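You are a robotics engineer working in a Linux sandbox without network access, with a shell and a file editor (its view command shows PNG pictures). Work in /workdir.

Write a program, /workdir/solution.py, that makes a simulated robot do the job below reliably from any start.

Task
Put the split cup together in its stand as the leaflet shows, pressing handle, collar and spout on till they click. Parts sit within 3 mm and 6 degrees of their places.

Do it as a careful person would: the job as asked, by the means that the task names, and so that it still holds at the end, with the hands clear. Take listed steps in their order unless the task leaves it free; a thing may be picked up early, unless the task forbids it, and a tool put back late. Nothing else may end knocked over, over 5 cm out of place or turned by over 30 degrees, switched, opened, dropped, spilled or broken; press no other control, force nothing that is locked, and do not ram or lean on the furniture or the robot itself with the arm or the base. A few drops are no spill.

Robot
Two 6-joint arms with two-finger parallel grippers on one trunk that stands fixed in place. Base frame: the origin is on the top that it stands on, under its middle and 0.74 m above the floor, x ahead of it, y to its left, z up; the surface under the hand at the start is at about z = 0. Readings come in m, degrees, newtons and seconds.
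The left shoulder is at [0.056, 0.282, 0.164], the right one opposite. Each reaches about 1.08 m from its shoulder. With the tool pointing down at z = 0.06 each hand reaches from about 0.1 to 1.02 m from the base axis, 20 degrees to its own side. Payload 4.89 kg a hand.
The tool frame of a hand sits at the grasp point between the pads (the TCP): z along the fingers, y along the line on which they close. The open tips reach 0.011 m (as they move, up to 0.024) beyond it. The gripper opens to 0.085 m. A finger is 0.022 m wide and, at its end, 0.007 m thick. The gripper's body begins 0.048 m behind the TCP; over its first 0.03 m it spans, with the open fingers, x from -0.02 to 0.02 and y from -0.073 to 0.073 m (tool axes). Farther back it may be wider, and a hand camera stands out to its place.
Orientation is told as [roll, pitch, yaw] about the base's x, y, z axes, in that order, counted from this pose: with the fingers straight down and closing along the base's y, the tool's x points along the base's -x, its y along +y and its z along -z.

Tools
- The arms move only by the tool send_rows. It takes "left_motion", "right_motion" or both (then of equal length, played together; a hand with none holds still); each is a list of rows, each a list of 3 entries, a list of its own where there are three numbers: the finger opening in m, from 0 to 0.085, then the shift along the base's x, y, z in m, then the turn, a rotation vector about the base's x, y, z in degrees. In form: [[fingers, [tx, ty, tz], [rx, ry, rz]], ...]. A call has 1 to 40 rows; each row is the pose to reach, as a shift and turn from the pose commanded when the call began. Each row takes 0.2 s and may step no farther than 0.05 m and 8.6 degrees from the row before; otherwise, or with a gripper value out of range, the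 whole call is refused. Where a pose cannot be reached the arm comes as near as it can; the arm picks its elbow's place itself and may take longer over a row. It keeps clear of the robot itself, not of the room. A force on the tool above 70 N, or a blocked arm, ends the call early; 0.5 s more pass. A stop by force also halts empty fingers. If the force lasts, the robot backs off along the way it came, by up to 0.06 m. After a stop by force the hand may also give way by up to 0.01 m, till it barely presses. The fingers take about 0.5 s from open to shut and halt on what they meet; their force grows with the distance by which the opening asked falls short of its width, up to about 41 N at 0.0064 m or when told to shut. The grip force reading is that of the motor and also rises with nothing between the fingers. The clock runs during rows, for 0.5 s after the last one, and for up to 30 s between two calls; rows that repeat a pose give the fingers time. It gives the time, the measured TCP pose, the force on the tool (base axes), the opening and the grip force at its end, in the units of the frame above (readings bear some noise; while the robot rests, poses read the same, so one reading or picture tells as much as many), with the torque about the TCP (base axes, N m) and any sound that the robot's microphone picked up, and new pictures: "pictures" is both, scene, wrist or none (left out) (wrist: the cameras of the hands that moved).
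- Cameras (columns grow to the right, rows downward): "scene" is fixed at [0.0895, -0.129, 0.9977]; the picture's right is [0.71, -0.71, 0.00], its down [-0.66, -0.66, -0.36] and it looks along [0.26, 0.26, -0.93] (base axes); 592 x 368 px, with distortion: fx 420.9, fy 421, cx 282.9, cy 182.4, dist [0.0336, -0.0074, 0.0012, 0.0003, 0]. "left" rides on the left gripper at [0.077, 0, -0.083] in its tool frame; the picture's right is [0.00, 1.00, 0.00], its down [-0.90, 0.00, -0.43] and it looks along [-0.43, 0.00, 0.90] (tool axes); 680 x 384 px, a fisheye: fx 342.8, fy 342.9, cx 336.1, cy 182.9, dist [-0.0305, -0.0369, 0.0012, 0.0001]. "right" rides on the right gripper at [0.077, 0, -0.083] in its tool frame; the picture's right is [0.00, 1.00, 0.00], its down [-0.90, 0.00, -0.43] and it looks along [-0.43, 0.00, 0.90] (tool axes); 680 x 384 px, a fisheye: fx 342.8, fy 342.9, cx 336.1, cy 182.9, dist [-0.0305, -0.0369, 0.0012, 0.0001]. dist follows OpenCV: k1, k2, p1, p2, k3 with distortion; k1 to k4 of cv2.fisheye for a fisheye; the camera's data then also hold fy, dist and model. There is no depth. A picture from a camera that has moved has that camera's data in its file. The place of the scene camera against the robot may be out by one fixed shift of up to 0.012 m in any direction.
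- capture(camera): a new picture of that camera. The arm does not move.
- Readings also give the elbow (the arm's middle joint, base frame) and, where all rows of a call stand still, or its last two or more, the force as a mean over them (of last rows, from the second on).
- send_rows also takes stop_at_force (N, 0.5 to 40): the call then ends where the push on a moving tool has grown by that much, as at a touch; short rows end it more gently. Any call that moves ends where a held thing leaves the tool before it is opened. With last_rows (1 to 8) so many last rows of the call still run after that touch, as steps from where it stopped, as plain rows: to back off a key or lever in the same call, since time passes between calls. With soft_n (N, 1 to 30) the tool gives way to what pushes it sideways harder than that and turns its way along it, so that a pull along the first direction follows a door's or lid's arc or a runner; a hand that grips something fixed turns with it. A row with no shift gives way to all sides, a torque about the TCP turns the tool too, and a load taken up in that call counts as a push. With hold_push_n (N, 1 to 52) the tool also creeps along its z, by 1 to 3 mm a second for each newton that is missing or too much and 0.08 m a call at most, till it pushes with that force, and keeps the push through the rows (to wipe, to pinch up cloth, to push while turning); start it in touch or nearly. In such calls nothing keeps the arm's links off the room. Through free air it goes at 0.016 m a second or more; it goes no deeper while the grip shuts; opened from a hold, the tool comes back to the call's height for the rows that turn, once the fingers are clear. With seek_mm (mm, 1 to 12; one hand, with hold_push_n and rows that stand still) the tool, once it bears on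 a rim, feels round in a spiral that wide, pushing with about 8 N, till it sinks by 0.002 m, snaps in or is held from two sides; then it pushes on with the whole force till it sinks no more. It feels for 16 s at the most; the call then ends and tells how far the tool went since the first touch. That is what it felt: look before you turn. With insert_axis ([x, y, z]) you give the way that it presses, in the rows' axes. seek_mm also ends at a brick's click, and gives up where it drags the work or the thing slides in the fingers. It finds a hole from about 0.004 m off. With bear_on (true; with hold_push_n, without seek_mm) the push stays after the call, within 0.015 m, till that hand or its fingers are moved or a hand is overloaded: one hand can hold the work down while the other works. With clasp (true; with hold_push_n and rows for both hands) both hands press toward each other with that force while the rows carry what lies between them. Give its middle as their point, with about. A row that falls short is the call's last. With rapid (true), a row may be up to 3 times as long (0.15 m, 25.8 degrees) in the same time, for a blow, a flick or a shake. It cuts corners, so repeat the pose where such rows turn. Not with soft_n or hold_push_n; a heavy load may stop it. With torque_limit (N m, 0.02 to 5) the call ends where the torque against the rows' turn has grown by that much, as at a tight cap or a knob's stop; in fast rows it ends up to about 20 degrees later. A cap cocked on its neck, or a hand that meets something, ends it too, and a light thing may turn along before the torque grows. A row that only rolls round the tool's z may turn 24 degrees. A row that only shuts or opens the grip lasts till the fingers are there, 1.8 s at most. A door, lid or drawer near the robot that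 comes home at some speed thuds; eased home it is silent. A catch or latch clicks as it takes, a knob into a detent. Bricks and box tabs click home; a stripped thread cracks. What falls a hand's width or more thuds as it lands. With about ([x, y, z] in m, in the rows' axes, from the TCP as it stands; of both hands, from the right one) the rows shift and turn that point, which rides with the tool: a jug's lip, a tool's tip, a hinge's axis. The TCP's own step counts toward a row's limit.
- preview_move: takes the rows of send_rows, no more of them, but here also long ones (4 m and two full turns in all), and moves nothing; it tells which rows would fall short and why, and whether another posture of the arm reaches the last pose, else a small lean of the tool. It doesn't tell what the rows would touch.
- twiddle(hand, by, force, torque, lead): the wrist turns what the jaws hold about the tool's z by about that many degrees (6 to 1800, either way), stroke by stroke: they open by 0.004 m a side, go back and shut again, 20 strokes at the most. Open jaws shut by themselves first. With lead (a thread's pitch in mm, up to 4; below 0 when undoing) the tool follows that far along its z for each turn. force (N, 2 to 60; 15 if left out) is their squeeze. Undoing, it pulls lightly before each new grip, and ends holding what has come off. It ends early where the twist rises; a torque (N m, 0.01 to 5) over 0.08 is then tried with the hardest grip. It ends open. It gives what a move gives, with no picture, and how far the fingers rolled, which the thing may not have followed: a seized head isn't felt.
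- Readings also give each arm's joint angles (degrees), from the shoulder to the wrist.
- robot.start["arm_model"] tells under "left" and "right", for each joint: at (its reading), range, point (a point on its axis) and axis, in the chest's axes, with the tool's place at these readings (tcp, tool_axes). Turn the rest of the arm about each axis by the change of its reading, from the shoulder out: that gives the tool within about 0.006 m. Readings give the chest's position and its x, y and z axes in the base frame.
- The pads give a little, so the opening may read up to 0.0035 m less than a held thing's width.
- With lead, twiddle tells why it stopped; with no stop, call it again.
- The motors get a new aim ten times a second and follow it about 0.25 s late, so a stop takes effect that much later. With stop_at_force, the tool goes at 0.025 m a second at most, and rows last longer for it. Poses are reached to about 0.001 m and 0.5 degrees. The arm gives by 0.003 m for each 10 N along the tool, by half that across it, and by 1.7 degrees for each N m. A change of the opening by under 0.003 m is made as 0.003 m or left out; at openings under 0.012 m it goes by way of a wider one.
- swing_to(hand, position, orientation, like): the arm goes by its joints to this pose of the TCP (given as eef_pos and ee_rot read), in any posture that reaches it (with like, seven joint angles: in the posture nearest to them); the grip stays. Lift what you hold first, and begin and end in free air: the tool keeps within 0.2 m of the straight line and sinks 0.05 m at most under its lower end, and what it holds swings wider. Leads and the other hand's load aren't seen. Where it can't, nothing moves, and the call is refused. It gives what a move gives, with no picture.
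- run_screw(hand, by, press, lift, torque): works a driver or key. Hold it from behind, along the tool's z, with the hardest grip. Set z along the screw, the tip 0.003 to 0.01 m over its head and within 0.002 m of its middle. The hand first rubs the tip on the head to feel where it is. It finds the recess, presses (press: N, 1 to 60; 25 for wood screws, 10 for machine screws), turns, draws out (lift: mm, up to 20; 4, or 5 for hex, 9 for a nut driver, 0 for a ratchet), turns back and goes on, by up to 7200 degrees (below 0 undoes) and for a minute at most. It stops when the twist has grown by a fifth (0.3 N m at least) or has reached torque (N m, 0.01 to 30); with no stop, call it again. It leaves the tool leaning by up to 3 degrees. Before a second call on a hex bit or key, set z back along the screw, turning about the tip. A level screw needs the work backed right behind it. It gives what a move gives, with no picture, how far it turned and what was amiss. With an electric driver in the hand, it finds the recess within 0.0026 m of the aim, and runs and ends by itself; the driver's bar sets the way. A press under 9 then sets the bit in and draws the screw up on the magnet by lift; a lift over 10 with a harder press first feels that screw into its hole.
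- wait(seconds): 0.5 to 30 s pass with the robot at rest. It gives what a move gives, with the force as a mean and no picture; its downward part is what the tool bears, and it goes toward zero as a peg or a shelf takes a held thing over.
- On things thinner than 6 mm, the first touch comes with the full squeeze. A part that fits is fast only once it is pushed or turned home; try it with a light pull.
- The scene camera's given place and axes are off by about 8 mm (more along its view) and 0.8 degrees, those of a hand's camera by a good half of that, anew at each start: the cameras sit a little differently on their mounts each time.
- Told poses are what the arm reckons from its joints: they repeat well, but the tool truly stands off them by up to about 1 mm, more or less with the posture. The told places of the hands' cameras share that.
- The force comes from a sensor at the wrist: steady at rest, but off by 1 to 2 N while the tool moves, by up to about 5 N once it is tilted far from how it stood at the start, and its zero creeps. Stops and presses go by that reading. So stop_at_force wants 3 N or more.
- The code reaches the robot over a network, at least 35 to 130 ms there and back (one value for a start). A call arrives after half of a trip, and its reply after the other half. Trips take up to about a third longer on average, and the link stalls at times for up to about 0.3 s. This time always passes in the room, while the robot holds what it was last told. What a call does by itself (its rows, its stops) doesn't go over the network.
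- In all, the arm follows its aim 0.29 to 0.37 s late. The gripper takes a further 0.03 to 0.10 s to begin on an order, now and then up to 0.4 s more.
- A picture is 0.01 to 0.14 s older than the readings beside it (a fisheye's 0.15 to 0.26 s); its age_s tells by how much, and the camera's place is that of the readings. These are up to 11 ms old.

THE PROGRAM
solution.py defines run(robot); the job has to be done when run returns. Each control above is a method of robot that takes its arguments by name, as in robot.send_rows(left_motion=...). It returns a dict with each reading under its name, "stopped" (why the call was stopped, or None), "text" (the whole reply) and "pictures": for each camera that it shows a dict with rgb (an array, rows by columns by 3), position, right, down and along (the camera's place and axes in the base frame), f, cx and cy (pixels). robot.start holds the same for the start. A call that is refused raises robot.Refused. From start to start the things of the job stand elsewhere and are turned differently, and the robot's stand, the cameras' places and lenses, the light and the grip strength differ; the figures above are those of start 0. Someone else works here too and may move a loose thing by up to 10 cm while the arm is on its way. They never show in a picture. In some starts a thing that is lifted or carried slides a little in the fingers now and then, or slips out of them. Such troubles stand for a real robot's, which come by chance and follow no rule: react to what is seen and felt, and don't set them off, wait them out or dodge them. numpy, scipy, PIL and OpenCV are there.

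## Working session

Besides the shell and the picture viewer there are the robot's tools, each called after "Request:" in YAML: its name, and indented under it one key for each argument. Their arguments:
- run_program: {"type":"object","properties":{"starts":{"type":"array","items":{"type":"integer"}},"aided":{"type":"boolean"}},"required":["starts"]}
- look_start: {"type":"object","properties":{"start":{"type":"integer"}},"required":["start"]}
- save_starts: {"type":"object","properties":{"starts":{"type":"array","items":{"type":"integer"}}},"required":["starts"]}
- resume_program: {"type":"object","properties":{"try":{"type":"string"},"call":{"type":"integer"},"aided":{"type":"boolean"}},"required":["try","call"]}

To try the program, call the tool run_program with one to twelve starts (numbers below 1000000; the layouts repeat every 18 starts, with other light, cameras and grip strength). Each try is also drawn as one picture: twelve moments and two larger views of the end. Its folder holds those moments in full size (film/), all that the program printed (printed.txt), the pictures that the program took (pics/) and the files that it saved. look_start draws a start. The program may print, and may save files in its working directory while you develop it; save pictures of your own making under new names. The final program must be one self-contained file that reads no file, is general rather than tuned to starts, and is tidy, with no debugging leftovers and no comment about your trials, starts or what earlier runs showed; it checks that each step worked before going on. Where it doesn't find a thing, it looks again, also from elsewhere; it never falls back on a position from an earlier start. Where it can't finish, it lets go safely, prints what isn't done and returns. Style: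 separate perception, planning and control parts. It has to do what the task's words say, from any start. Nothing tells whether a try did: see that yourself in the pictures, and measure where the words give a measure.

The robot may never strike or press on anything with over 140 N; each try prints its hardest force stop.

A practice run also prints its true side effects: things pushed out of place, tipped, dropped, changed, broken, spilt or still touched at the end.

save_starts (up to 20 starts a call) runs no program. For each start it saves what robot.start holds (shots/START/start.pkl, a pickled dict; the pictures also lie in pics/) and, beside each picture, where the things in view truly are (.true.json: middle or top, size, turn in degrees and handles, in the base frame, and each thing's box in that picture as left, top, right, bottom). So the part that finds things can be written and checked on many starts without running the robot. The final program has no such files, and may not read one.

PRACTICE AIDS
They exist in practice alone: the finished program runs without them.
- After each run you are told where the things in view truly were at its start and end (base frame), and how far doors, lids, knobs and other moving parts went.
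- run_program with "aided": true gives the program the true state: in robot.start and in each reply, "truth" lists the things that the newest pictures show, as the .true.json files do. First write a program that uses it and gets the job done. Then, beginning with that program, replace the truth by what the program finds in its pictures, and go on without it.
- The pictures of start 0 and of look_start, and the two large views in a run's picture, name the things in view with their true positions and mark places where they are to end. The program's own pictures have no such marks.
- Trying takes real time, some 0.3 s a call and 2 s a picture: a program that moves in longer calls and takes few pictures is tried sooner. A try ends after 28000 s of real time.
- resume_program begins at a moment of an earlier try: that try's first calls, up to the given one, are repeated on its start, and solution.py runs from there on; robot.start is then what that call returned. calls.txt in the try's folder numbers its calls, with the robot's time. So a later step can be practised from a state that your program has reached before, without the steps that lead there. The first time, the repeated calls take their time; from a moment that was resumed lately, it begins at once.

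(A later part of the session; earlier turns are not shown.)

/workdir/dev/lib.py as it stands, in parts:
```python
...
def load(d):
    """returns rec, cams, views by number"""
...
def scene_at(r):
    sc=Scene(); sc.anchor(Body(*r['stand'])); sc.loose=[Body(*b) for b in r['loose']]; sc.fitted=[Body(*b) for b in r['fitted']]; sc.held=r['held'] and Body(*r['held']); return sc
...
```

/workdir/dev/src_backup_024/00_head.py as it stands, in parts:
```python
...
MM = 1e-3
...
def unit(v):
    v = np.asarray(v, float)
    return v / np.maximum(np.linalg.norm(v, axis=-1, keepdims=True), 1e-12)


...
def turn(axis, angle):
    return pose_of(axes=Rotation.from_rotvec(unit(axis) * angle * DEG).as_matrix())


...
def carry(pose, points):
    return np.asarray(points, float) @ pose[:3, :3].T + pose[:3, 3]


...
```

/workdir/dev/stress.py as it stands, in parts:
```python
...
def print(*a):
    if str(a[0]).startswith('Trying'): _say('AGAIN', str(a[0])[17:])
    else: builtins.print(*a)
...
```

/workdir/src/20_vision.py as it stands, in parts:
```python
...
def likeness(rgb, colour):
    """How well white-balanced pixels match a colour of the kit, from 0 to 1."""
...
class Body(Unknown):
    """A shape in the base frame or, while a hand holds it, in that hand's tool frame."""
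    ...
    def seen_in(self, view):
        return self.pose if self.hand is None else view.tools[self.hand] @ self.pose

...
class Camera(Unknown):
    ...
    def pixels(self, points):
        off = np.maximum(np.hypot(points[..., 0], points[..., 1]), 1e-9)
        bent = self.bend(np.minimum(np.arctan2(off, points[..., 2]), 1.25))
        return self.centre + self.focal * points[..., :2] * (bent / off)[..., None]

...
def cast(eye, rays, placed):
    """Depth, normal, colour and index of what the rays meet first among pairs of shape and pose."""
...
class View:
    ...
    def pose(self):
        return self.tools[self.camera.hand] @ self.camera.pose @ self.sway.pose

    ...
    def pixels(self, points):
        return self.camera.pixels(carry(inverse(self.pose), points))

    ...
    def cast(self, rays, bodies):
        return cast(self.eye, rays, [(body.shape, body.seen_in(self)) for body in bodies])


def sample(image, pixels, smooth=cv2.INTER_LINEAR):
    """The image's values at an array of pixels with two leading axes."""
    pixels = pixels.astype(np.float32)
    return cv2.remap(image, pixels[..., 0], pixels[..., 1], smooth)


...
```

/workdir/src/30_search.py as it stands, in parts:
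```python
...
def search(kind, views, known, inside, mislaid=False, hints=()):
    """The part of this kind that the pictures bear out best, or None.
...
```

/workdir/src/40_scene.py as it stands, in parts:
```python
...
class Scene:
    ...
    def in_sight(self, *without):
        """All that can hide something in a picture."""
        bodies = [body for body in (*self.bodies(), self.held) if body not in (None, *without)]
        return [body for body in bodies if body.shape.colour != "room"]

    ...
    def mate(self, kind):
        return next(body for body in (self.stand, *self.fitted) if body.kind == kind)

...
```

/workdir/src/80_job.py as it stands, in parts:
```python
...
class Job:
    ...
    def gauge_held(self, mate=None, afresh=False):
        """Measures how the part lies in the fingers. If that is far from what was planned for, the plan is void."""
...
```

```bash
cd /workdir && cat > dev/key.py <<'EOF'
exec(open('/workdir/dev/lib.py').read())
import sys
from multiprocessing import Pool
KEYPTS=np.random.default_rng(0).uniform((44,-2,2),(62,2,31),(60,3))*MM
def keyscore(views,body,others):
    out=[]
    for view in views:
        points=carry(body.seen_in(view),KEYPTS); pixels=view.pixels(points)[None]; rays=unit(points-view.eye)
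        _,_,colour,owner=view.cast(rays,[body,*others,*view.grippers])
        behind=view.cast(rays,others)[2]
        seen=(owner==0)&(colour=='teal')&(sample(view.lit,pixels,cv2.INTER_NEAREST)[0]>0)&(behind!='teal')
        out.extend(likeness(sample(view.rgb,pixels)[0,seen],'teal'))
    return len(out), (np.mean(out) if out else 0)
def one(d):
    rec,cams,V=load(d); out=[]; done=set()
    for i,(k,r) in enumerate(rec):
        if k not in ('find','track','gauge_held','gauge_placed') or r['stand'] is None: continue
        sc=scene_at(r); a=r['args']
        if k=='find':
            if a[0]!='cup': continue
            nxt=next(r2 for k2,r2 in rec[i+1:] if k2 not in ('view','start')); s2=scene_at(nxt)
            part=next((b for b in s2.loose if b.kind=='cup'),None)
            if part is None: continue
            views=[V[x[1]] for x in a[1]]; others=sc.in_sight()
        elif k=='track':
            if a[0][1][0]!='cup': continue
            part=Body('cup',a[0][1][1]); views=[V[a[1][1]]]; others=[b for b in sc.in_sight() if b.kind!='cup']
        elif k=='gauge_held':
            if sc.held.kind!='cup': continue
            views=[V[x[1]] for x in a[0]]; mate=None if a[1] is None else sc.mate(a[1][1][0])
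            sc.gauge_held(views,mate,False); part=sc.held; others=sc.in_sight(part)
        else:
            part=sc.fitted[-1]
            if part.kind!='cup': continue
            views=[V[x[1]] for x in a[1]]; others=sc.in_sight(part)
        s=[keyscore(views,Body('cup',p,part.hand),others) for p in (part.pose,part.pose@turn(Z,180))]
        out.append('%s %-6s %3d %.2f | %3d %.2f'%('',k[-6:],*s[0],*s[1]))
    return d[5:]+' '+' ;'.join(out)
D=sorted(os.path.dirname(f) for g in sys.argv[1:] for f in glob.glob(g+'/rec.pkl'))
with Pool(2) as p:
    for l in p.imap(one,D): print(l[:260],flush=True)
EOF
OMP_NUM_THREADS=1 timeout 560 python3 dev/key.py 'runs/014_*' 'runs/018_*' 'runs/019_*' 'runs/02[0-6]_*' 2>&1 | tail -60
```

```text
014_start37  track    0 0.00 |   1 0.00 ; e_held  48 0.91 |  26 0.00 ; e_held  49 0.94 |  30 0.00 ; placed  17 0.53 |  27 0.00
014_start38  track    0 0.00 |   0 0.00 ; e_held  48 0.95 |  22 0.00 ; e_held  48 0.95 |  25 0.00 ; placed  17 0.64 |  22 0.00
014_start39  track    0 0.00 |   0 0.00 ; e_held  48 0.91 |  24 0.00 ; e_held  48 0.92 |  27 0.00 ; placed  17 0.60 |  23 0.00
014_start40 
014_start41 
014_start42  track    1 0.00 |   0 0.00 ; e_held  49 0.94 |  27 0.00 ; placed  19 0.60 |  26 0.00
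014_start43  track    0 0.00 |   2 0.00 ; e_held  48 0.91 |  25 0.00 ; e_held  49 0.90 |  29 0.00 ; placed  17 0.63 |  27 0.00
014_start44  track    0 0.00 |   0 0.00 ; track    0 0.00 |   0 0.00 ; track    0 0.00 |   0 0.00 ; track    0 0.00 |   0 0.00 ; track    0 0.00 |   0 0.00 ; track    0 0.00 |   0 0.00 ; track    0 0.00 |   0 0.00 ; track    0 0.00 |   0 0.00
014_start45  track    0 0.00 |   1 0.00 ; e_held  48 0.91 |  23 0.00 ; e_held  48 0.92 |  27 0.00 ; e_held  48 0.92 |  27 0.00 ; e_held  48 0.93 |  28 0.00 ; placed  17 0.64 |  25 0.00
014_start46  track    0 0.00 |   0 0.00 ; e_held  45 0.95 |   0 0.00 ; e_held  45 0.94 |   0 0.00 ; e_held  46 0.93 |   0 0.00 ; e_held  46 0.93 |   0 0.00 ; e_held  46 0.94 |   0 0.00 ; e_held  45 0.94 |   0 0.00 ; placed  11 0.84 |   0 0.00
014_start47 
014_start48  track    0 0.00 |   0 0.00 ; e_held  35 0.95 |  24 0.00 ; e_held  48 0.92 |  25 0.00 ; placed  17 0.57 |  22 0.00
018_start37  find    97 0.70 | 114 0.00 ; track    0 0.00 |   1 0.00 ; e_held  49 0.95 |  29 0.00 ; e_held  49 0.92 |  30 0.00 ; placed  19 0.43 |  29 0.00
018_start40  find   106 0.17 | 135 0.00 ; track    0 0.00 |   0 0.00 ; e_held  45 0.95 |  21 0.00 ; e_held  45 0.94 |  23 0.00 ; placed  16 0.39 |  20 0.00
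018_start41  find   127 0.68 |  40 0.00 ; track    0 0.00 |   0 0.00 ; e_held  50 0.90 |  34 0.00 ; e_held  50 0.87 |  36 0.00 ; placed  20 0.43 |  35 0.00
019_start42  find   142 0.59 | 123 0.00 ; track    1 0.00 |   0 0.00 ; e_held  48 0.23 |   0 0.00 ; e_held  46 0.94 |   0 0.00 ; placed  14 0.59 |   0 0.00
019_start44  find   202 0.79 | 162 0.00 ; track    0 0.00 |   0 0.00 ; e_held  47 0.95 |   0 0.00 ; e_held  46 0.93 |   0 0.00 ; placed  11 0.70 |   0 0.00
019_start47  find   219 0.75 |   0 0.00 ; track    0 0.00 |   7 0.00 ; e_held  50 0.96 |  38 0.00 ; e_held  50 0.95 |  40 0.00 ; placed  17 0.63 |  40 0.00
019_start49  find    42 0.73 | 208 0.00 ; track    0 0.00 |   0 0.00 ; e_held  45 0.96 |   0 0.00 ; e_held  45 0.92 |   0 0.00 ; placed  10 0.89 |   0 0.00
019_start50  find   173 0.74 |  62 0.00 ; track    0 0.00 |   1 0.00 ; e_held  43 0.96 |   3 0.00 ; e_held  43 0.85 |   3 0.00 ; placed  29 0.85 |   1 0.00
019_start51  find   143 0.45 | 165 0.00 ; track    0 0.00 |   1 0.00 ; e_held  50 0.92 |  36 0.00 ; e_held  50 0.90 |  39 0.00 ; placed  19 0.54 |  36 0.00
019_start52  find   137 0.80 |   4 0.00 ; track    0 0.00 |   2 0.00 ; e_held  50 0.95 |  33 0.00 ; e_held  50 0.93 |  39 0.00 ; placed  21 0.51 |  38 0.00
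019_start53  find    87 0.68 |  83 0.00 ; track    0 0.00 |   0 0.00 ; e_held  48 0.96 |  21 0.00 ; e_held  48 0.95 |  25 0.00 ; placed  13 0.66 |  22 0.00
019_start54  find   167 0.76 |   0 0.00 ; track    0 0.00 |   7 0.00 ; e_held  44 0.97 |   3 0.00 ; e_held  43 0.98 |   3 0.00 ; placed  38 0.86 |   4 0.00
020_start55  find    94 0.62 | 143 0.00 ; track    0 0.00 |   0 0.00 ; e_held  49 0.94 |  29 0.00 ; e_held  49 0.90 |  30 0.00 ; placed  16 0.57 |  27 0.00
020_start56  find   196 0.82 |   0 0.00 ; track    0 0.00 |   0 0.00 ; e_held  48 0.98 |  23 0.00 ; e_held  48 0.95 |  26 0.00 ; e_held  48 0.94 |  26 0.00 ; e_held  48 0.96 |  25 0.00 ; placed  17 0.70 |  23 0.00
020_start57  find   162 0.62 |  96 0.00 ; track    0 0.00 |   1 0.00 ; find     0 0.00 |  34 0.00 ; track    0 0.00 |   1 0.00 ; e_held  49 0.84 |  54 0.00 ; e_held  46 0.84 |  54 0.00 ; placed  14 0.52 |  49 0.00
021_start58  find   111 0.62 | 139 0.00 ; track    0 0.00 |   0 0.00 ; find    44 0.91 | 150 0.00 ; track    0 0.00 |  60 0.00 ; e_held   0 0.00 |  23 0.00 ; e_held   3 0.00 |  27 0.00 ; track    3 0.00 |   0 0.00 ; e_held  42 0.86 |  49 0.00 ; e_held  35 0.78
021_start59  find   123 0.50 |  41 0.00 ; track    0 0.00 |   0 0.00 ; e_held  50 0.91 |  34 0.00 ; e_held  50 0.90 |  37 0.00 ; placed  21 0.58 |  35 0.00
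021_start60  find   150 0.46 | 116 0.00 ; track    0 0.00 |   0 0.00 ; e_held  47 0.95 |   0 0.00 ; e_held  46 0.94 |   0 0.00 ; placed  11 0.83 |   0 0.00
023_start113  find   125 0.76 |  34 0.00 ; track    0 0.00 |   0 0.00 ; e_held  50 0.90 |  35 0.00 ; e_held  50 0.88 |  38 0.00 ; placed  19 0.53 |  36 0.00
024_start61  find   164 0.57 |   1 0.00 ; track    0 0.00 |   0 0.00 ; find     0 0.00 |  43 0.00 ; track    0 0.00 |   1 0.00 ; e_held  48 0.89 |  27 0.00 ; e_held  49 0.86 |  28 0.00 ; placed  17 0.38 |  24 0.00
024_start62  find   169 0.36 | 161 0.00 ; track    0 0.00 |   0 0.00 ; find    58 0.92 | 136 0.00 ; track    0 0.00 |  26 0.00 ; e_held  28 0.96 |  13 0.00 ; e_held  28 0.96 |  13 0.00 ; placed   3 0.49 |  26 0.00
024_start63  find   192 0.57 |  89 0.00 ; track    0 0.00 |   0 0.00 ; find     0 0.00 | 169 0.00 ; track    0 0.00 |  59 0.00 ; e_held   0 0.00 |  12 0.00 ; track    0 0.00 |   0 0.00 ; e_held   0 0.00 |  43 0.00 ; e_held   0 0.00 |  42 0.00 ; placed   0 0.00
026_start124  find     2 0.00 | 134 0.36 ; track    0 0.00 |   0 0.00 ; e_held  45 0.00 |   0 0.00 ; e_held  43 0.00 |   0 0.00 ; placed  10 0.20 |   0 0.00
```

```bash
cd /workdir && cat /tmp/reg_after.txt | cut -c1-210; for d in runs/019_start47 runs/020_start55 runs/021_start59 runs/024_start61 runs/024_start62; do echo == $d; grep -E -B1 "hold_push_n': (20|35|50)" $d/log.txt | grep -v '^--' | cut -c1-170; grep -E "SEAT" $d/log.txt | tail -4 | cut -c1-80; done
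```

```text
gauge_held    collar          n= 20 ok= 20 home= 20 sup min 0.58 med 0.70 ev min 268 agree min 1.00 bias [ 0.1  0.5 -0.1] sd [0.4 0.4 0.4] max [0.7 1.6 0.9] []
gauge_held    cup             n= 24 ok= 24 home= 24 sup min 0.60 med 0.71 ev min 362 agree min 1.00 bias [0.5 0.1 0.4] sd [0.4 0.4 0.3] max [1.2 1.  1. ] []
gauge_held    handle          n= 28 ok= 28 home= 28 sup min 0.62 med 0.77 ev min  78 agree min 1.00 bias [ 0.1 -0.3  0.4] sd [0.7 0.6 0.5] max [1.5 1.4 1.4] []
gauge_held    lid             n= 20 ok= 20 home= 20 sup min 0.61 med 0.69 ev min 152 agree min 1.00 bias [ 0.1  0.7 -0.5] sd [0.4 0.4 0.4] max [0.9 1.6 1.2] []
gauge_held    long divider    n= 24 ok= 24 home= 24 sup min 0.70 med 0.79 ev min 124 agree min 1.00 bias [-0.1 -0.1  0.5] sd [0.4 0.5 0.3] max [1.4 1.2 1.5] []
gauge_held    medium divider  n= 49 ok= 49 home= 49 sup min 0.64 med 0.80 ev min 141 agree min 1.00 bias [ 0.1 -0.1  0.6] sd [0.4 0.4 0.4] max [0.9 1.1 1.4] []
gauge_held    short divider   n=236 ok=236 home=236 sup min 0.48 med 0.70 ev min  92 agree min 1.00 bias [ 0.3 -0.4  0.2] sd [0.4 0.4 1. ] max [1.1 2.  4. ] []
gauge_held    spout           n= 20 ok= 20 home= 20 sup min 0.68 med 0.76 ev min 193 agree min 1.00 bias [ 0.7  0.6 -0.2] sd [0.3 0.4 0.4] max [1.3 1.3 1.1] []
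gauge_placed  collar          n= 10 ok= 10 home= 10 sup min 0.64 med 0.74 ev min 378 agree min 0.90 bias [ 0.1  0.5 -0.3] sd [0.3 0.5 0.2] max [0.6 1.3 0.7] []
gauge_placed  cup             n= 12 ok= 12 home= 12 sup min 0.62 med 0.69 ev min 419 agree min 0.59 bias [0.4 0.1 0.3] sd [0.4 0.4 0.2] max [1.1 1.  0.6] []
gauge_placed  handle          n= 10 ok= 10 home= 10 sup min 0.83 med 0.86 ev min  74 agree min 0.95 bias [ 0.5 -0.3  0.1] sd [0.5 0.4 0.4] max [1.4 0.7 1. ] []
gauge_placed  lid             n= 10 ok= 10 home= 10 sup min 0.71 med 0.76 ev min 253 agree min 0.98 bias [ 0.3  0.4 -0.2] sd [0.5 0.4 0.4] max [1.2 1.1 0.7] []
gauge_placed  long divider    n= 12 ok= 12 home= 12 sup min 0.62 med 0.83 ev min  81 agree min 0.92 bias [ 0.7 -0.1 -0.9] sd [0.5 0.9 0.4] max [1.2 1.9 1.7] []
gauge_placed  medium divider  n= 24 ok= 24 home= 24 sup min 0.57 med 0.75 ev min  73 agree min 0.78 bias [ 0.6 -0.1 -0.9] sd [0.5 0.8 0.5] max [1.5 1.9 2.5] []
gauge_placed  short divider   n= 24 ok= 24 home= 24 sup min 0.51 med 0.68 ev min  52 agree min 0.75 bias [ 0.5 -0.3 -0.9] sd [0.5 0.8 0.4] max [1.4 1.8 1.8] []
gauge_placed  spout           n= 10 ok= 10 home= 10 sup min 0.81 med 0.83 ev min 238 agree min 0.97 bias [ 0.3  0.8 -1. ] sd [0.3 0.5 0.2] max [0.7 1.4 1.3] []
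track         collar          n= 11 ok= 11 home= 11 sup min 0.81 med 0.85 ev min 695 agree min 0.95 bias [-0.   1.  -0.5] sd [0.4 0.4 0.3] max [0.7 1.5 1. ] []
track         cup             n= 12 ok= 12 home= 12 sup min 0.54 med 0.70 ev min 476 agree min 0.50 bias [0.1 0.6 0.3] sd [0.7 0.6 0.4] max [1.1 1.4 1. ] []
track         handle          n= 13 ok= 12 home= 13 sup min 0.00 med 0.87 ev min   0 agree min 0.00 bias [0.  0.2 0.1] sd [0.6 0.7 0.4] max [1.1 1.3 0.6] [('019_start51', 59)]
track         lid             n= 10 ok= 10 home= 10 sup min 0.78 med 0.82 ev min 454 agree min 0.97 bias [ 0.4  0.8 -0.3] sd [0.3 0.3 0.3] max [1.2 1.3 1.2] []
track         long divider    n= 12 ok= 12 home= 12 sup min 0.77 med 0.82 ev min 317 agree min 0.99 bias [ 0.6 -0.7 -0.8] sd [0.5 0.5 0.7] max [1.2 1.5 2.2] []
track         medium divider  n= 24 ok= 24 home= 24 sup min 0.82 med 0.90 ev min 276 agree min 0.98 bias [ 0.7 -0.6 -0.3] sd [0.5 0.4 0.4] max [1.6 1.5 1.4] []
track         short divider   n= 25 ok= 25 home= 25 sup min 0.69 med 0.85 ev min 289 agree min 0.93 bias [ 0.4 -0.9 -0.1] sd [0.6 0.8 0.8] max [1.5 3.1 2.1] []
track         spout           n= 10 ok= 10 home= 10 sup min 0.65 med 0.73 ev min 332 agree min 1.00 bias [0.3 1.  0.1] sd [0.3 0.3 0.4] max [1.  1.7 0.8] []
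== runs/019_start47
  #221 t=440.6 l n=17 g=0 d=[ -0.   -0.  -24.2] r=0 {'stop_at_force': 5} -> [294.2  -0.1 117.8] F [-0.5, 1.1, 1.4] gap 0.0/29.9 stopped in row 15 (left hand): TOUCH
  #222 t=444.2 l n=15 g=0 d=[0. 0. 0.] r=0 {'hold_push_n': 20} -> [294.5  -0.7 117.3] F [-2.7, 2.1, 20.8] gap 0.0/30.4 
  #223 t=447.9 l n=15 g=0 d=[0. 0. 0.] r=0 {'hold_push_n': 35} -> [294.6  -1.3 116.2] F [-5.6, 3.0, 35.4] gap 0.0/29.9 heard: snap
  #257 t=510.3 l n=14 g=72 d=[  0.1  -0.1 -19.3] r=0 {'stop_at_force': 5} -> [293.3  59.5 127.8] F [-0.4, 0.5, 1.4] gap 72.0/0.0 stopped in row 12 (left hand): TOUCH
  #258 t=514.0 l n=15 g=72 d=[0. 0. 0.] r=0 {'hold_push_n': 20} -> [293.2  59.3 128. ] F [-0.1, 1.3, 19.1] gap 70.4/8.4 
  #259 t=517.6 l n=15 g=72 d=[0. 0. 0.] r=0 {'hold_push_n': 35} -> [293.8  59.8 125.7] F [-2.3, 4.1, 35.0] gap 74.0/16.7 heard: snap
  #292 t=577.6 l n=14 g=21 d=[ -0.   -0.  -18.6] r=0 {'stop_at_force': 5} -> [293.3 112.3 151.1] F [0.2, 0.4, 3.1] gap 20.8/0.3 stopped in row 12 (left hand): TOUCH
  #293 t=581.3 l n=15 g=21 d=[0. 0. 0.] r=0 {'hold_push_n': 20} -> [293.5 112.8 149.3] F [-1.0, 4.8, 19.5] gap 21.2/1.2 heard: snap
SEAT [293.4 3.9 59.3] rpy [ -0.    0.  -89.2] lean 45
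SEAT [293.2 60.1 95.6] rpy [ 0.1 -0.   0.8] lean 0
SEAT [292.5 116.5 59.4] rpy [ -0.1   0.  -89.6] lean 0
SEAT [293.1 60.0 104.1] rpy [-0.  -0.1  0.5] lean 0
== runs/020_start55
  #256 t=547.8 r n=14 g=0 d=[ -0.2   0.  -19.2] r=0 {'stop_at_force': 5} -> [342.2   0.3 118.1] F [0.6, 0.0, 1.0] gap 0.0/37.2 stopped in row 12 (right hand): TOUCH
  #257 t=551.5 r n=15 g=0 d=[0. 0. 0.] r=0 {'hold_push_n': 20} -> [342.5   0.6 117.7] F [-0.8, -2.6, 20.0] gap 0.0/37.3 
  #258 t=555.3 r n=15 g=0 d=[0. 0. 0.] r=0 {'hold_push_n': 35} -> [342.8   0.5 116.5] F [-3.5, -3.3, 34.7] gap 0.0/36.8 heard: snap
  #316 t=685.7 l n=14 g=72 d=[ -0.    0.1 -19.1] r=0 {'stop_at_force': 5} -> [342.3  59.2 128. ] F [0.3, 0.2, 1.9] gap 72.0/0.0 stopped in row 12 (left hand): TOUCH
  #317 t=689.4 l n=15 g=72 d=[0. 0. 0.] r=0 {'hold_push_n': 20} -> [342.7  59.2 127.1] F [-3.4, -0.4, 18.8] gap 70.9/9.2 heard: snap
  #383 t=842.6 r n=14 g=21 d=[  0.   -0.  -18.6] r=0 {'stop_at_force': 5} -> [343.  113.7 151.6] F [0.3, -0.4, 1.8] gap 20.9/0.4 stopped in row 13 (right hand): TOUCH
  #384 t=846.3 r n=15 g=21 d=[0. 0. 0.] r=0 {'hold_push_n': 20} -> [343.5 115.8 149.7] F [-1.1, 3.4, 19.4] gap 21.2/1.6 
  #385 t=850.1 r n=15 g=21 d=[0. 0. 0.] r=0 {'hold_push_n': 35} -> [343.5 118.  147.3] F [-2.2, 7.3, 36.1] gap 21.6/3.4 heard: snap
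SEAT [341.5 60.1 95.1] rpy [ 0.  -0.   0.8] lean 0
SEAT [342.3 115.8 59.2] rpy [ -0.    0.1 -90.1] lean 0
SEAT [342.3 115.8 59.2] rpy [ -0.    0.1 -90.1] lean 0
SEAT [343.0 60.1 103.3] rpy [-0.4 -0.1  0.4] lean 0
== runs/021_start59
  #277 t=592.4 l n=18 g=0 d=[ -0.   -0.1 -26.2] r=0 {'stop_at_force': 5} -> [293.7  -0.8 118.2] F [-0.1, -0.2, 1.1] gap 0.0/34.6 stopped in row 16 (left hand): TOUCH
  #278 t=596.1 l n=15 g=0 d=[0. 0. 0.] r=0 {'hold_push_n': 20} -> [294.6  -1.3 117.7] F [-0.7, 1.3, 20.2] gap 0.0/32.7 
  #279 t=599.8 l n=15 g=0 d=[0. 0. 0.] r=0 {'hold_push_n': 35} -> [294.7  -1.6 116.8] F [-1.9, 0.5, 35.2] gap 0.0/32.7 heard: snap
  #308 t=659.3 l n=14 g=72 d=[ -0.1  -0.  -18.9] r=0 {'stop_at_force': 5} -> [293.3  60.5 128. ] F [-0.1, 0.2, 1.4] gap 72.0/0.6 stopped in row 12 (left hand): TOUCH
  #309 t=663.0 l n=15 g=72 d=[0. 0. 0.] r=0 {'hold_push_n': 20} -> [293.7  60.3 126.6] F [-2.1, 2.2, 21.5] gap 72.0/12.6 heard: snap
  #351 t=759.6 l n=14 g=21 d=[ -0.   -0.1 -19.1] r=0 {'stop_at_force': 5} -> [294.6 113.2 151.8] F [0.0, 0.1, 1.0] gap 21.1/0.0 stopped in row 12 (left hand): TOUCH
  #352 t=763.4 l n=15 g=21 d=[0. 0. 0.] r=0 {'hold_push_n': 20} -> [294.8 113.1 150.6] F [-0.9, 3.4, 19.3] gap 21.8/2.3 
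  #353 t=767.1 l n=15 g=21 d=[0. 0. 0.] r=0 {'hold_push_n': 35} -> [295.  113.5 149.7] F [-2.3, 7.8, 35.1] gap 22.1/4.3 
  #354 t=770.7 l n=15 g=21 d=[0. 0. 0.] r=0 {'hold_push_n': 50} -> [295.6 113.8 148.5] F [-5.7, 12.1, 51.7] gap 22.7/6.4 heard: snap
SEAT [293.3 3.9 59.2] rpy [ -0.   -0.  -89.6] lean 45
SEAT [293.6 60.0 95.5] rpy [0.  0.1 0.3] lean 0
SEAT [293.2 117.0 59.2] rpy [ -0.   -0.  -90.2] lean 0
SEAT [293.2 60.9 103.9] rpy [-0.4 -0.  -0.7] lean 0
== runs/024_start61
  #2852 t=5120.8 l n=14 g=0 d=[ -0.1  -0.1 -18.1] r=0 {'stop_at_force': 5} -> [293.8 -99.9 118.1] F [-0.1, -1.0, 1.1] gap 0.0/27.1 stopped in row 12 (left hand): TOUCH
  #2853 t=5124.6 l n=15 g=0 d=[0. 0. 0.] r=0 {'hold_push_n': 20} -> [ 294.3 -101.2  116.7] F [-1.9, 2.1, 19.2] gap 0.0/26.7 heard: snap
  #2969 t=5403.0 r n=14 g=72 d=[ -0.1   0.  -19.3] r=0 {'stop_at_force': 5} -> [293.2 -40.6 127.8] F [0.0, -1.0, 1.9] gap 72.8/0.3 stopped in row 13 (right hand): TOUCH
  #2970 t=5406.8 r n=15 g=72 d=[0. 0. 0.] r=0 {'hold_push_n': 20} -> [293.5 -40.3 126.9] F [-3.6, -4.3, 21.9] gap 70.8/8.7 heard: snap
  #3063 t=5617.6 r n=14 g=21 d=[  0.1  -0.1 -19.2] r=0 {'stop_at_force': 5} -> [293.4  13.6 151.6] F [-0.2, -1.1, 1.3] gap 20.9/0.4 stopped in row 13 (right hand): TOUCH
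  #3064 t=5621.4 r n=15 g=21 d=[0. 0. 0.] r=0 {'hold_push_n': 20} -> [294.2  15.7 149.6] F [-0.8, 2.4, 21.4] gap 21.1/1.3 
  #3065 t=5625.2 r n=15 g=21 d=[0. 0. 0.] r=0 {'hold_push_n': 35} -> [294.5  17.5 147.7] F [-2.5, 6.3, 34.8] gap 22.0/3.2 heard: snap
SEAT [293.0 16.0 59.2] rpy [ -0.1   0.  -90.1] lean 0
SEAT [293.0 16.0 59.2] rpy [ -0.1   0.  -90.1] lean 0
SEAT [293.3 -39.7 103.8] rpy [-0.   0.1 -0.2] lean 0
SEAT [293.3 -39.7 103.8] rpy [-0.   0.1 -0.2] lean 0
== runs/024_start62
SEAT [330.7 60.5 27.4] rpy [ -0.   -0.  -90.3] lean 0
SEAT [330.7 60.5 27.4] rpy [ 0.   0.  89.7] lean 0
SEAT [369.9 60.3 27.3] rpy [ 0.   0.  89.7] lean 0
SEAT [369.9 60.3 27.3] rpy [ 0.   0.  89.7] lean 0
```

```bash
cd /workdir && python3 - <<'EOF'
import re,glob,numpy as np
for f in sorted(glob.glob('runs/01[489]_*/log.txt')+glob.glob('runs/02*/log.txt')):
    L=open(f).read().split('\n'); seq=[]; prev=None; start=None
    for l in L:
        m=re.search(r'-> \[([^\]]*)\]',l)
        if m:
            p=np.array(m.group(1).split(),float)
            if 'seek_mm' in l:
                if not seq: start=prev
                seq.append('%.1f/%.1f'%(prev[2]-p[2],np.hypot(*(p-start)[:2])))
            prev=p
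        if l.startswith('LOWER'):
            if seq: print(f[5:-8],l,seq)
            seq=[]
EOF
```

```text
018_start37 LOWER cup True height 1.7 ['12.2/3.5']
018_start37 LOWER spout True height 0.5 ['26.8/0.8']
018_start40 LOWER handle True height 0.8 ['21.1/0.8']
018_start41 LOWER handle True height 10.8 ['9.1/2.8']
019_start47 LOWER handle True height 7.3 ['16.3/1.3']
019_start50 LOWER handle True height 0.3 ['21.6/2.4']
019_start51 LOWER handle True height 0.5 ['21.4/5.0']
019_start51 LOWER spout True height 0.7 ['20.1/0.4']
019_start52 LOWER handle True height 2.3 ['19.2/1.9']
019_start52 LOWER spout True height -0.5 ['21.1/6.3']
019_start53 LOWER handle True height 1.5 ['21.9/1.1']
019_start53 LOWER lid True height -0.4 ['4.8/0.4']
020_start56 LOWER cup False height 6.2 ['-0.3/3.5']
020_start56 LOWER spout True height 0.3 ['20.5/0.5']
021_start58 LOWER cup True height 1.0 ['11.5/1.1']
024_start61 LOWER handle True height 0.9 ['21.9/2.3']
024_start63 LOWER spout True height -0.0 ['20.6/1.9']
026_start124 LOWER handle True height 5.7 ['3.4/0.8', '7.8/6.4', '21.9/11.6']
```

```bash
cd /workdir && python3 - <<'EOF'
import re,glob,numpy as np,collections
R=collections.defaultdict(list)
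for f in sorted(glob.glob('runs/01[489]_*/log.txt')+glob.glob('runs/02*/log.txt')):
    L=open(f).read().split('\n'); prev=None; seq=[]; low=None
    for l in L:
        m=re.search(r'-> \[([^\]]*)\]',l)
        if m:
            p=np.array(m.group(1).split(),float)
            if re.search(r"\{'hold_push_n': (10|20|35|50)\}",l):
                if not seq: seq=[prev]; 
                seq.append(p)
            prev=p
        if l.startswith('LOWER'): low=l.split()[-1]
        if l.startswith('PRESS'):
            if seq: R[l.split('(')[0]].append('%s lo%s %.1f>%.1f/%.1f'%(f[5:-8].replace('_start','/'),low,seq[0][2],seq[-1][2],np.hypot(*(seq[-1]-seq[0])[:2])))
            else: R[l.split('(')[0]].append(f[5:-8]+' nopush')
            seq=[]
for k,v in R.items(): print(k); print('   '+'; '.join(v))
EOF
```

```text
PRESS handle 
   020/55 lo1.3 118.1>116.5/0.6; 020/56 lo1.4 118.0>116.7/1.1; 020/57 lo1.5 117.7>116.4/1.1; 021/58 lo0.9 118.3>116.8/0.1; 021/59 lo8.1 118.2>116.8/1.3; 021/60 lo1.4 118.5>116.9/1.1; 023/113 lo1.9 118.3>116.7/0.6; 024/61 lo0.9 118.1>116.7/1.4; 024/63 lo1.3 118.4>116.7/0.7; 026/124 lo5.7 123.4>60.7/1.5; 026_start124 nopush; 026_start124 nopush; 026_start124 nopush; 026_start124 nopush; 026_start124 nopush
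PRESS collar 
   020/55 lo1.3 128.0>127.1/0.4; 020/56 lo1.1 127.7>126.9/0.8; 020/57 lo1.5 127.3>126.6/0.2; 021/58 lo1.3 128.0>126.8/0.3; 021/59 lo0.8 128.0>126.6/0.4; 021/60 lo1.2 128.0>127.2/0.1; 023/113 lo0.8 127.8>127.0/0.5; 024/61 lo1.5 127.8>126.9/0.4; 024/63 lo1.3 127.7>126.9/0.5
PRESS spout 
   020/55 lo0.5 151.6>147.3/4.3; 020/56 lo0.3 151.5>148.9/1.4; 020/57 lo0.1 151.2>149.1/0.8; 021/58 lo0.5 151.7>149.0/1.7; 021/59 lo0.8 151.8>148.5/1.2; 021/60 lo0.8 151.7>149.0/1.5; 023/113 lo0.9 151.6>148.7/1.5; 024/61 lo1.3 151.6>147.7/4.1; 024/63 lo-0.0 151.4>147.7/4.7
```

```bash
cd /workdir && python3 - <<'EOF'
import re,glob,numpy as np,collections
R=collections.defaultdict(list)
for f in sorted(glob.glob('runs/01[89]_*/log.txt')+glob.glob('runs/02*/log.txt')):
    for l in open(f):
        m=re.match(r'HELD v\[.*?\] (True|False) (\w+( divider)?) .*mate \[.*\] ([\d.]+) [\d.]+s',l)
        if m: R[m.group(2)].append((float(m.group(4)),f[5:-8]))
for k,v in R.items():
    v.sort(); print(k,len(v),'median %.2f'%np.median([a for a,_ in v]),v[:7])
EOF
grep -n "^HELD" runs/026_start124/log.txt | tail -5 | cut -c1-260; cat dev/emu.py
```

```text
cup 48 median 0.79 [(0.74, '021_start58'), (0.74, '021_start60'), (0.75, '018_start37'), (0.75, '019_start53'), (0.75, '020_start56'), (0.75, '020_start56'), (0.75, '021_start60')]
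long divider 46 median 0.71 [(0.53, '024_start61'), (0.54, '024_start61'), (0.54, '026_start124'), (0.56, '026_start124'), (0.57, '019_start42'), (0.58, '019_start44'), (0.58, '019_start44')]
medium divider 95 median 0.67 [(0.5, '019_start53'), (0.53, '019_start44'), (0.53, '026_start124'), (0.54, '019_start42'), (0.54, '019_start53'), (0.54, '026_start124'), (0.55, '019_start42')]
short divider 514 median 0.58 [(0.47, '026_start124'), (0.49, '019_start42'), (0.5, '026_start124'), (0.51, '019_start42'), (0.51, '021_start59'), (0.51, '024_start61'), (0.52, '019_start44')]
handle 51 median 0.54 [(0.08, '026_start124'), (0.09, '026_start124'), (0.42, '018_start40'), (0.45, '019_start47'), (0.45, '026_start124'), (0.46, '019_start42'), (0.47, '021_start58')]
collar 38 median 0.53 [(0.32, '019_start52'), (0.33, '019_start44'), (0.35, '021_start59'), (0.36, '019_start44'), (0.38, '019_start53'), (0.39, '018_start40'), (0.39, '019_start53')]
spout 38 median 0.71 [(0.49, '019_start42'), (0.53, '019_start42'), (0.53, '019_start44'), (0.53, '019_start44'), (0.55, '024_start61'), (0.56, '019_start53'), (0.56, '024_start61')]
lid 36 median 0.71 [(0.53, '024_start63'), (0.54, '019_start50'), (0.59, '024_start63'), (0.6, '020_start56'), (0.61, '019_start50'), (0.64, '019_start52'), (0.66, '019_start47')]
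198:HELD v[54, 55] True handle [-8.4 44.5 15.1] rpy [134.6   0.4 -89.4] sup 0.79 ev 92 vs truth [-0.2 -0.6 -0.1] tilt 0 at [295.8 2.9 98.8] rpy [ -0.5   0.3 -90. ] mate [293.4 60.3 22.9] rpy [ -0.2  -0.1 -87.5] 0.53 1.8s
200:HELD v[56, 57] True handle [-8.3 44.4 15.6] rpy [134.5   0.6 -89.8] sup 0.78 ev 91 vs truth [ 0.2 -0.5 -0.4] tilt 1 at [296.3 3.9 88.2] rpy [ -0.5  -0.6 -87.6] mate [293.6 60.7 23.5] rpy [ -0.1   0.  -88.9] 0.45 0.7s
202:HELD v[58, 59] True handle [-8.1 44.1 15.9] rpy [134.6   0.6 -89.7] sup 0.77 ev 90 vs truth [ 0.3 -0.6 -0.5] tilt 0 at [294.9 4.0 89.4] rpy [  0.    0.2 -88.7] mate [293.6 60.6 23.4] rpy [ -0.1   0.1 -89.3] 0.47 0.6s
265:HELD v[69, 70] True handle [-3.2 44.4 22.5] rpy [134.7   0.1 -90. ] sup 0.82 ev 106 vs truth [-0.8 -0.7  0.2] tilt 0 at [294.9 3.8 99.0] rpy [ -0.5  -0.1 -89.2] mate [294.0 59.9 23.4] rpy [ -0.1  -0.  -89.4] 0.09 1.7s
267:HELD v[71, 72] True handle [-3.4 44.2 22.5] rpy [134.8   0.4 -90. ] sup 0.84 ev 107 vs truth [ 0.2 -0.1  0.5] tilt 1 at [293.9 3.4 89.3] rpy [  0.   -0.1 -89.3] mate [294.1 59.5 23.3] rpy [ -0.1  -0.  -90.2] 0.08 0.5s
# kinematic emulator: python3 dev/emu.py MODE first last   (MODE: plain | move | drop[:kind])
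exec(open('/workdir/dev/lib.py').read())
import time,sys,io,traceback
from scipy.spatial import Delaunay
def layout(n):
    st=pickle.load(open(f'shots/{n}/start.pkl','rb')); T={}
    for f in glob.glob(f'shots/{n}/**/*.true.json',recursive=True):
        j=json.load(open(f)); j=j if isinstance(j,list) else j.get('things',j)
        for t in j: T[t['name']+(str(t['centre']) if 'divider' in t['name'] else '')]=t
    for d in (f'runs/014_start{n+36}',f'runs/019_start{n+36}' if n>12 else 'x'):
        if os.path.exists(d):
            T={}; rec=pickle.load(open(d+'/rec.pkl','rb'))
            for k,r in rec[:9]:
                for t in r.get('truth',[]): T[t['name']]=t
    if 'cup stand' not in T and 'split cup board' in T: T['cup stand']={'name':'cup stand','centre':np.array(T['split cup board']['centre'])-[.03,0,0]}
    return st,T
@functools.lru_cache(None)
def stable(kind):
    sh=SHAPES[kind]; com=sh.flesh.mean(0) if kind!='cup' else np.array([2e-3,0,.036]); H=ConvexHull(sh.corners); eq=np.round(H.equations,5); out=[]
    for e in np.unique(eq,axis=0):
        pts=sh.corners[np.abs(sh.corners@e[:3]+e[3])<2e-5]; R=Rotation.align_vectors([-Z],[unit(e[:3])])[0].as_matrix()
        try:
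            if Delaunay((pts@R.T)[:,:2]).find_simplex((R@com)[:2])>=0:
                h=-(com@e[:3]+e[3]); 
                if 'divider' in kind and h>.01: continue
                out.append((pose_of(axes=R),ConvexHull((pts@R.T)[:,:2]).volume**.5/h))
        except Exception: pass
    return out
class Refused(Exception): pass
class Fake:
    Refused=Refused
    def __init__(s,st):
        s.start=st; s.r={k:v for k,v in st.items() if k!='pictures'}; s.r['text']=''; s.r['stopped']=None; s.J=None; s.calls=0; s.notes=[]
    def bind(s,J):
        s.J=J; s.q={h:J.driver.joints(h) for h in HANDS}; s.cmd={h:J.driver.tool(h) for h in HANDS}
    def wait(s,**k): s.r=dict(s.r,text='',stopped=None); return s.r
    def send_rows(s,**k):
        h='left' if 'left_motion' in k else 'right'; rows=k[h+'_motion']; arm=s.J.driver.arms[h]; r=dict(s.r,text='',stopped=None); s.calls+=1
        if not 1<=len(rows)<=40: raise Refused('count')
        base=prev=s.cmd[h]
        for g,t,w in rows:
            p=pose_of(base[:3,3]+t,Rotation.from_rotvec(w,degrees=True).as_matrix()@base[:3,:3]); d,a=apart(prev,p); prev=p
            if d>.05 or a>8.6: s.notes.append('REFUSED'); raise Refused('step')
        for g,t,w in rows:
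            p=pose_of(base[:3,3]+t,Rotation.from_rotvec(w,degrees=True).as_matrix()@base[:3,:3]); q=arm.solve(p,s.q[h])
            if q is None: s.notes.append('short:'+sys._getframe(3).f_code.co_name); break
            if 'stop_at_force' in k and t[2]<-.05 and k['stop_at_force']==4 and carry(p@s.J.scene.held.pose,s.J.scene.held.shape.corners)[:,2].min()<.009: r['stopped']='force'; break
            s.q[h]=q; s.cmd[h]=p; s.check(h,q,p,g)
        if 'hold_push_n' in k and 'insert_axis' not in k: r['text']='heard: snap'
        if k.get('stop_at_force')==5 or sys._getframe(4).f_code.co_name=='drag' and 'stop_at_force' in k: r['stopped']='force'
        g=rows[-1][0]; p=s.cmd[h]
        if g==0:
            f=sys._getframe(3)
            if f.f_code.co_name=='grip': W.width[h]=f.f_back.f_locals['grasp'].width
            g=W.width.get(h,0)
        else: W.width.pop(h,None)
        if W.drop and s.J.scene.held and s.J.scene.held.kind==W.drop and s.J.scene.held.hand==h and W.rng.random()<.6 and len(rows)>3: W.fall(s.J,h,p); g=0; r['stopped']='the held thing left the tool'
        full=list(r[h+'_joint angles'])
        for i,v in zip(arm.real,s.q[h]): full[i]=v
        r.update({h+'_finger_gap':g,h+'_eef_pos':p[:3,3],h+'_ee_rot':Rotation.from_matrix(p[:3,:3]*[-1,1,-1]).as_euler('xyz',degrees=True),h+'_joint angles':full}); s.r=r; return r
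    def check(s,h,q,p,g):
        J=s.J; sc=J.scene; fixed=[b for b in sc.fixtures]; who=[f.name for f in traceback.extract_stack()[-8:-2]]
        if J.planner.link_gaps(h,q,fixed+sc.fitted+W.true).min()<-2*MM: s.notes.append('link:'+'>'.join(w for w in who if w not in('send','follow','move'))[-30:])
        if J.planner.arms_gap(h,q,s.q[OTHER[h]],True)<0:
            a,b=J.driver.arms[h],J.driver.arms[OTHER[h]]; gaps=cdist(a.balls(q),b.balls(s.q[OTHER[h]]))-a.radii[:,None]-b.radii
            if gaps[~((a.link==6)[:,None]&(b.link==6))].min()<0: s.notes.append('arms:'+'>'.join(w for w in who if w not in('send','follow','move'))[-30:])
        if 'press' not in who and 'let_go' not in who and 'close_on' not in who and g>0:
            c=clearances(hand_bodies(p,g),fixed+sc.fitted+W.true)
            if c.min()<0: s.notes.append('hand:'+(fixed+sc.fitted+W.true)[c.argmin()].kind+':'+'>'.join(w for w in who if w not in('send','follow','move'))[-30:])
class World:
    def __init__(s,n,mode,seed):
        s.rng=np.random.default_rng(seed); s.st,T=layout(n); s.width={}; s.what=''
        s.S=pose_of([*T['cup stand']['centre'][:2],0.023])@turn(Z,-90); s.true=[]; s.fix=[Body(k,s.S) for k in('stand','board','room')]+[Body('mast',np.eye(4))]
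        def place(kind,t,rest):
            p=turn(Z,t['yaw'])@rest; p=moved(p,t['centre']-carry(p,SHAPES[kind].middle)); return Body(kind,p)
        for t in T.values():
            kind={v:k for k,v in TRUE.items()}.get(t['name'],t['name'])
            if kind in KIT and 'divider' not in kind: s.true.append(place(kind,t,RESTS[kind][seed%2 if kind=='handle' else 0][0]))
        for kind,(x,y) in zip(KIT[5:],RACKS): s.true.append(Body(kind,s.S@shift(x*MM,y*MM,-.014)))
        for kind in KIT[:5]:
            if not any(b.kind==kind for b in s.true):
                b=Body(kind,s.S@shift(-.3,.105,.018) if kind=='spout' else s.S@shift(0,.14,-.014)) if kind in('spout','lid') else Body(kind,moved(RESTS[kind][0][0],[.25,.3,0]))
                if kind not in('spout','lid'): s.scatter(b,b.pose,.08,180)
                s.true.append(b)
        kind=mode.partition(':')[2]; s.move=s.drop=None
        if mode.startswith('move'): s.move=kind or s.rng.choice(['cup','handle','collar','lid'])
        if mode.startswith('drop'): s.drop=kind or s.rng.choice(KIT)
    def scatter(s,b,pose,reach,spin,others=()):
        for k in range(400):
            m=carry(pose,b.shape.middle); r=reach*(1+k/100)*s.rng.random()**.5; p=pose_of(m+r*radial(s.rng.uniform(0,360)))@turn(Z,s.rng.uniform(-spin,spin))@pose_of(-m)@pose
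            loc=carry(inverse(s.S),carry(p,b.shape.middle)); level=.009 if abs(loc[0])<.45 and -.15<loc[1]<.21 else 0
            p=raised(p,level-carry(p,b.shape.corners)[:,2].min()); t=Body(b.kind,raised(p,1.2*MM)); O=[o for o in s.fix+s.true+list(others) if o is not b]
            arm=min(np.hypot(*(carry(p,b.shape.corners)[:,:2]-[.06,y]).T).min() for y in(.42,-.42))
            if clearances([t],O).min()>1*MM and min(clearances([o],[t]).min() for o in O if o.kind not in('room','mast'))>1*MM and arm>.085: b.pose=p; return
        raise RuntimeError('no place')
    def fall(s,J,h,p):
        kind=s.drop; s.drop=None; s.width.pop(h,None); rests=stable(kind); w=np.array([r[1] for r in rests]); att=turn(Z,s.rng.uniform(0,360))@rests[s.rng.choice(len(w),p=w**.5/(w**.5).sum())][0]
        b=Body(kind,np.eye(4)); s.scatter(b,centred(b.shape,att,carry(p@J.scene.held.pose,b.shape.middle)),.06,180,J.scene.fitted); s.true.append(b); s.what=f'{kind} fell at {b.middle.round(3)} up {(b.pose[:3,:3].T@Z).round(2)}'
search=lambda kind,*a,**k: Body('stand',W.S)
calibrate=lambda *a: None
Job.look=lambda s,*h,**k:[None for _ in h]
def _find(s,kind,views,**k):
    if len(views)<3: F.notes.append(f'views{len(views)}')
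    b=next((b for b in W.true if b.kind==kind and not any(getattr(l,'real',None) is b for l in s.loose)),None)
    if b: n=Body(kind,b.pose); n.real=b; s.loose.append(n)
Scene.find=_find
def _track(s,part,view):
    if part.kind==W.move and hasattr(part,'real'):
        W.move=None; W.scatter(part.real,part.real.pose,.1,45,s.fitted); W.what=f'{part.kind} moved to {part.real.middle.round(3)}'; return False
    return True
Scene.track=_track
Scene.gauge_held=lambda *a:True
def _gp(s,part,*a): return Body(part.kind,part.seat)
Scene.gauge_placed=_gp
_co=Job.close_on
def close_on(s,part,hand,grasp):
    _co(s,part,hand,grasp)
    if hasattr(part,'real'): W.true.remove(part.real)
Job.close_on=close_on
_pb=Job.set_down
def pb(s,**kw):
    k=s.scene.held.kind; F.notes.append('PUTBACK'); lg=s.let_go
    s.let_go=lambda:(W.true.append(Body(k,s.held_pose())),lg()); _pb(s,**kw); del s.let_go
Job.set_down=pb
_dr=Job.drag
def dr(s,part):
    _dr(s,part); F.notes.append('DRAG')
    if hasattr(part,'real'): part.real.pose=part.pose
Job.drag=dr
_ho=Job.hand_over
Job.hand_over=lambda s,st:(F.notes.append('HO-'+st.kind[:3]),_ho(s,st))
def trial(n,mode,seed):
    global W,F,J
    W=World(n,mode,seed); F=Fake(W.st); J=Job(F); F.bind(J); t0=time.time(); buf=io.StringIO(); end='ok'
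    with contextlib.redirect_stdout(buf):
        try: J.work()
        except (Mishap,Stuck) as e: end='FAILED '+str(e)
        J.finish()
    tr=Counter(l[17:70] for l in buf.getvalue().splitlines() if 'not seen where' not in l and 'slipped' not in l)
    print(seed,'L%d'%n,end,'%.0fs'%(time.time()-t0),W.what,dict(tr) or '',dict(Counter(F.notes)) or '',flush=True)
if len(sys.argv)>3:
    for seed in range(int(sys.argv[2]),int(sys.argv[3])):
        try: trial(seed%18,sys.argv[1],seed)
        except KeyError as e: print(seed,'skip',e)
```

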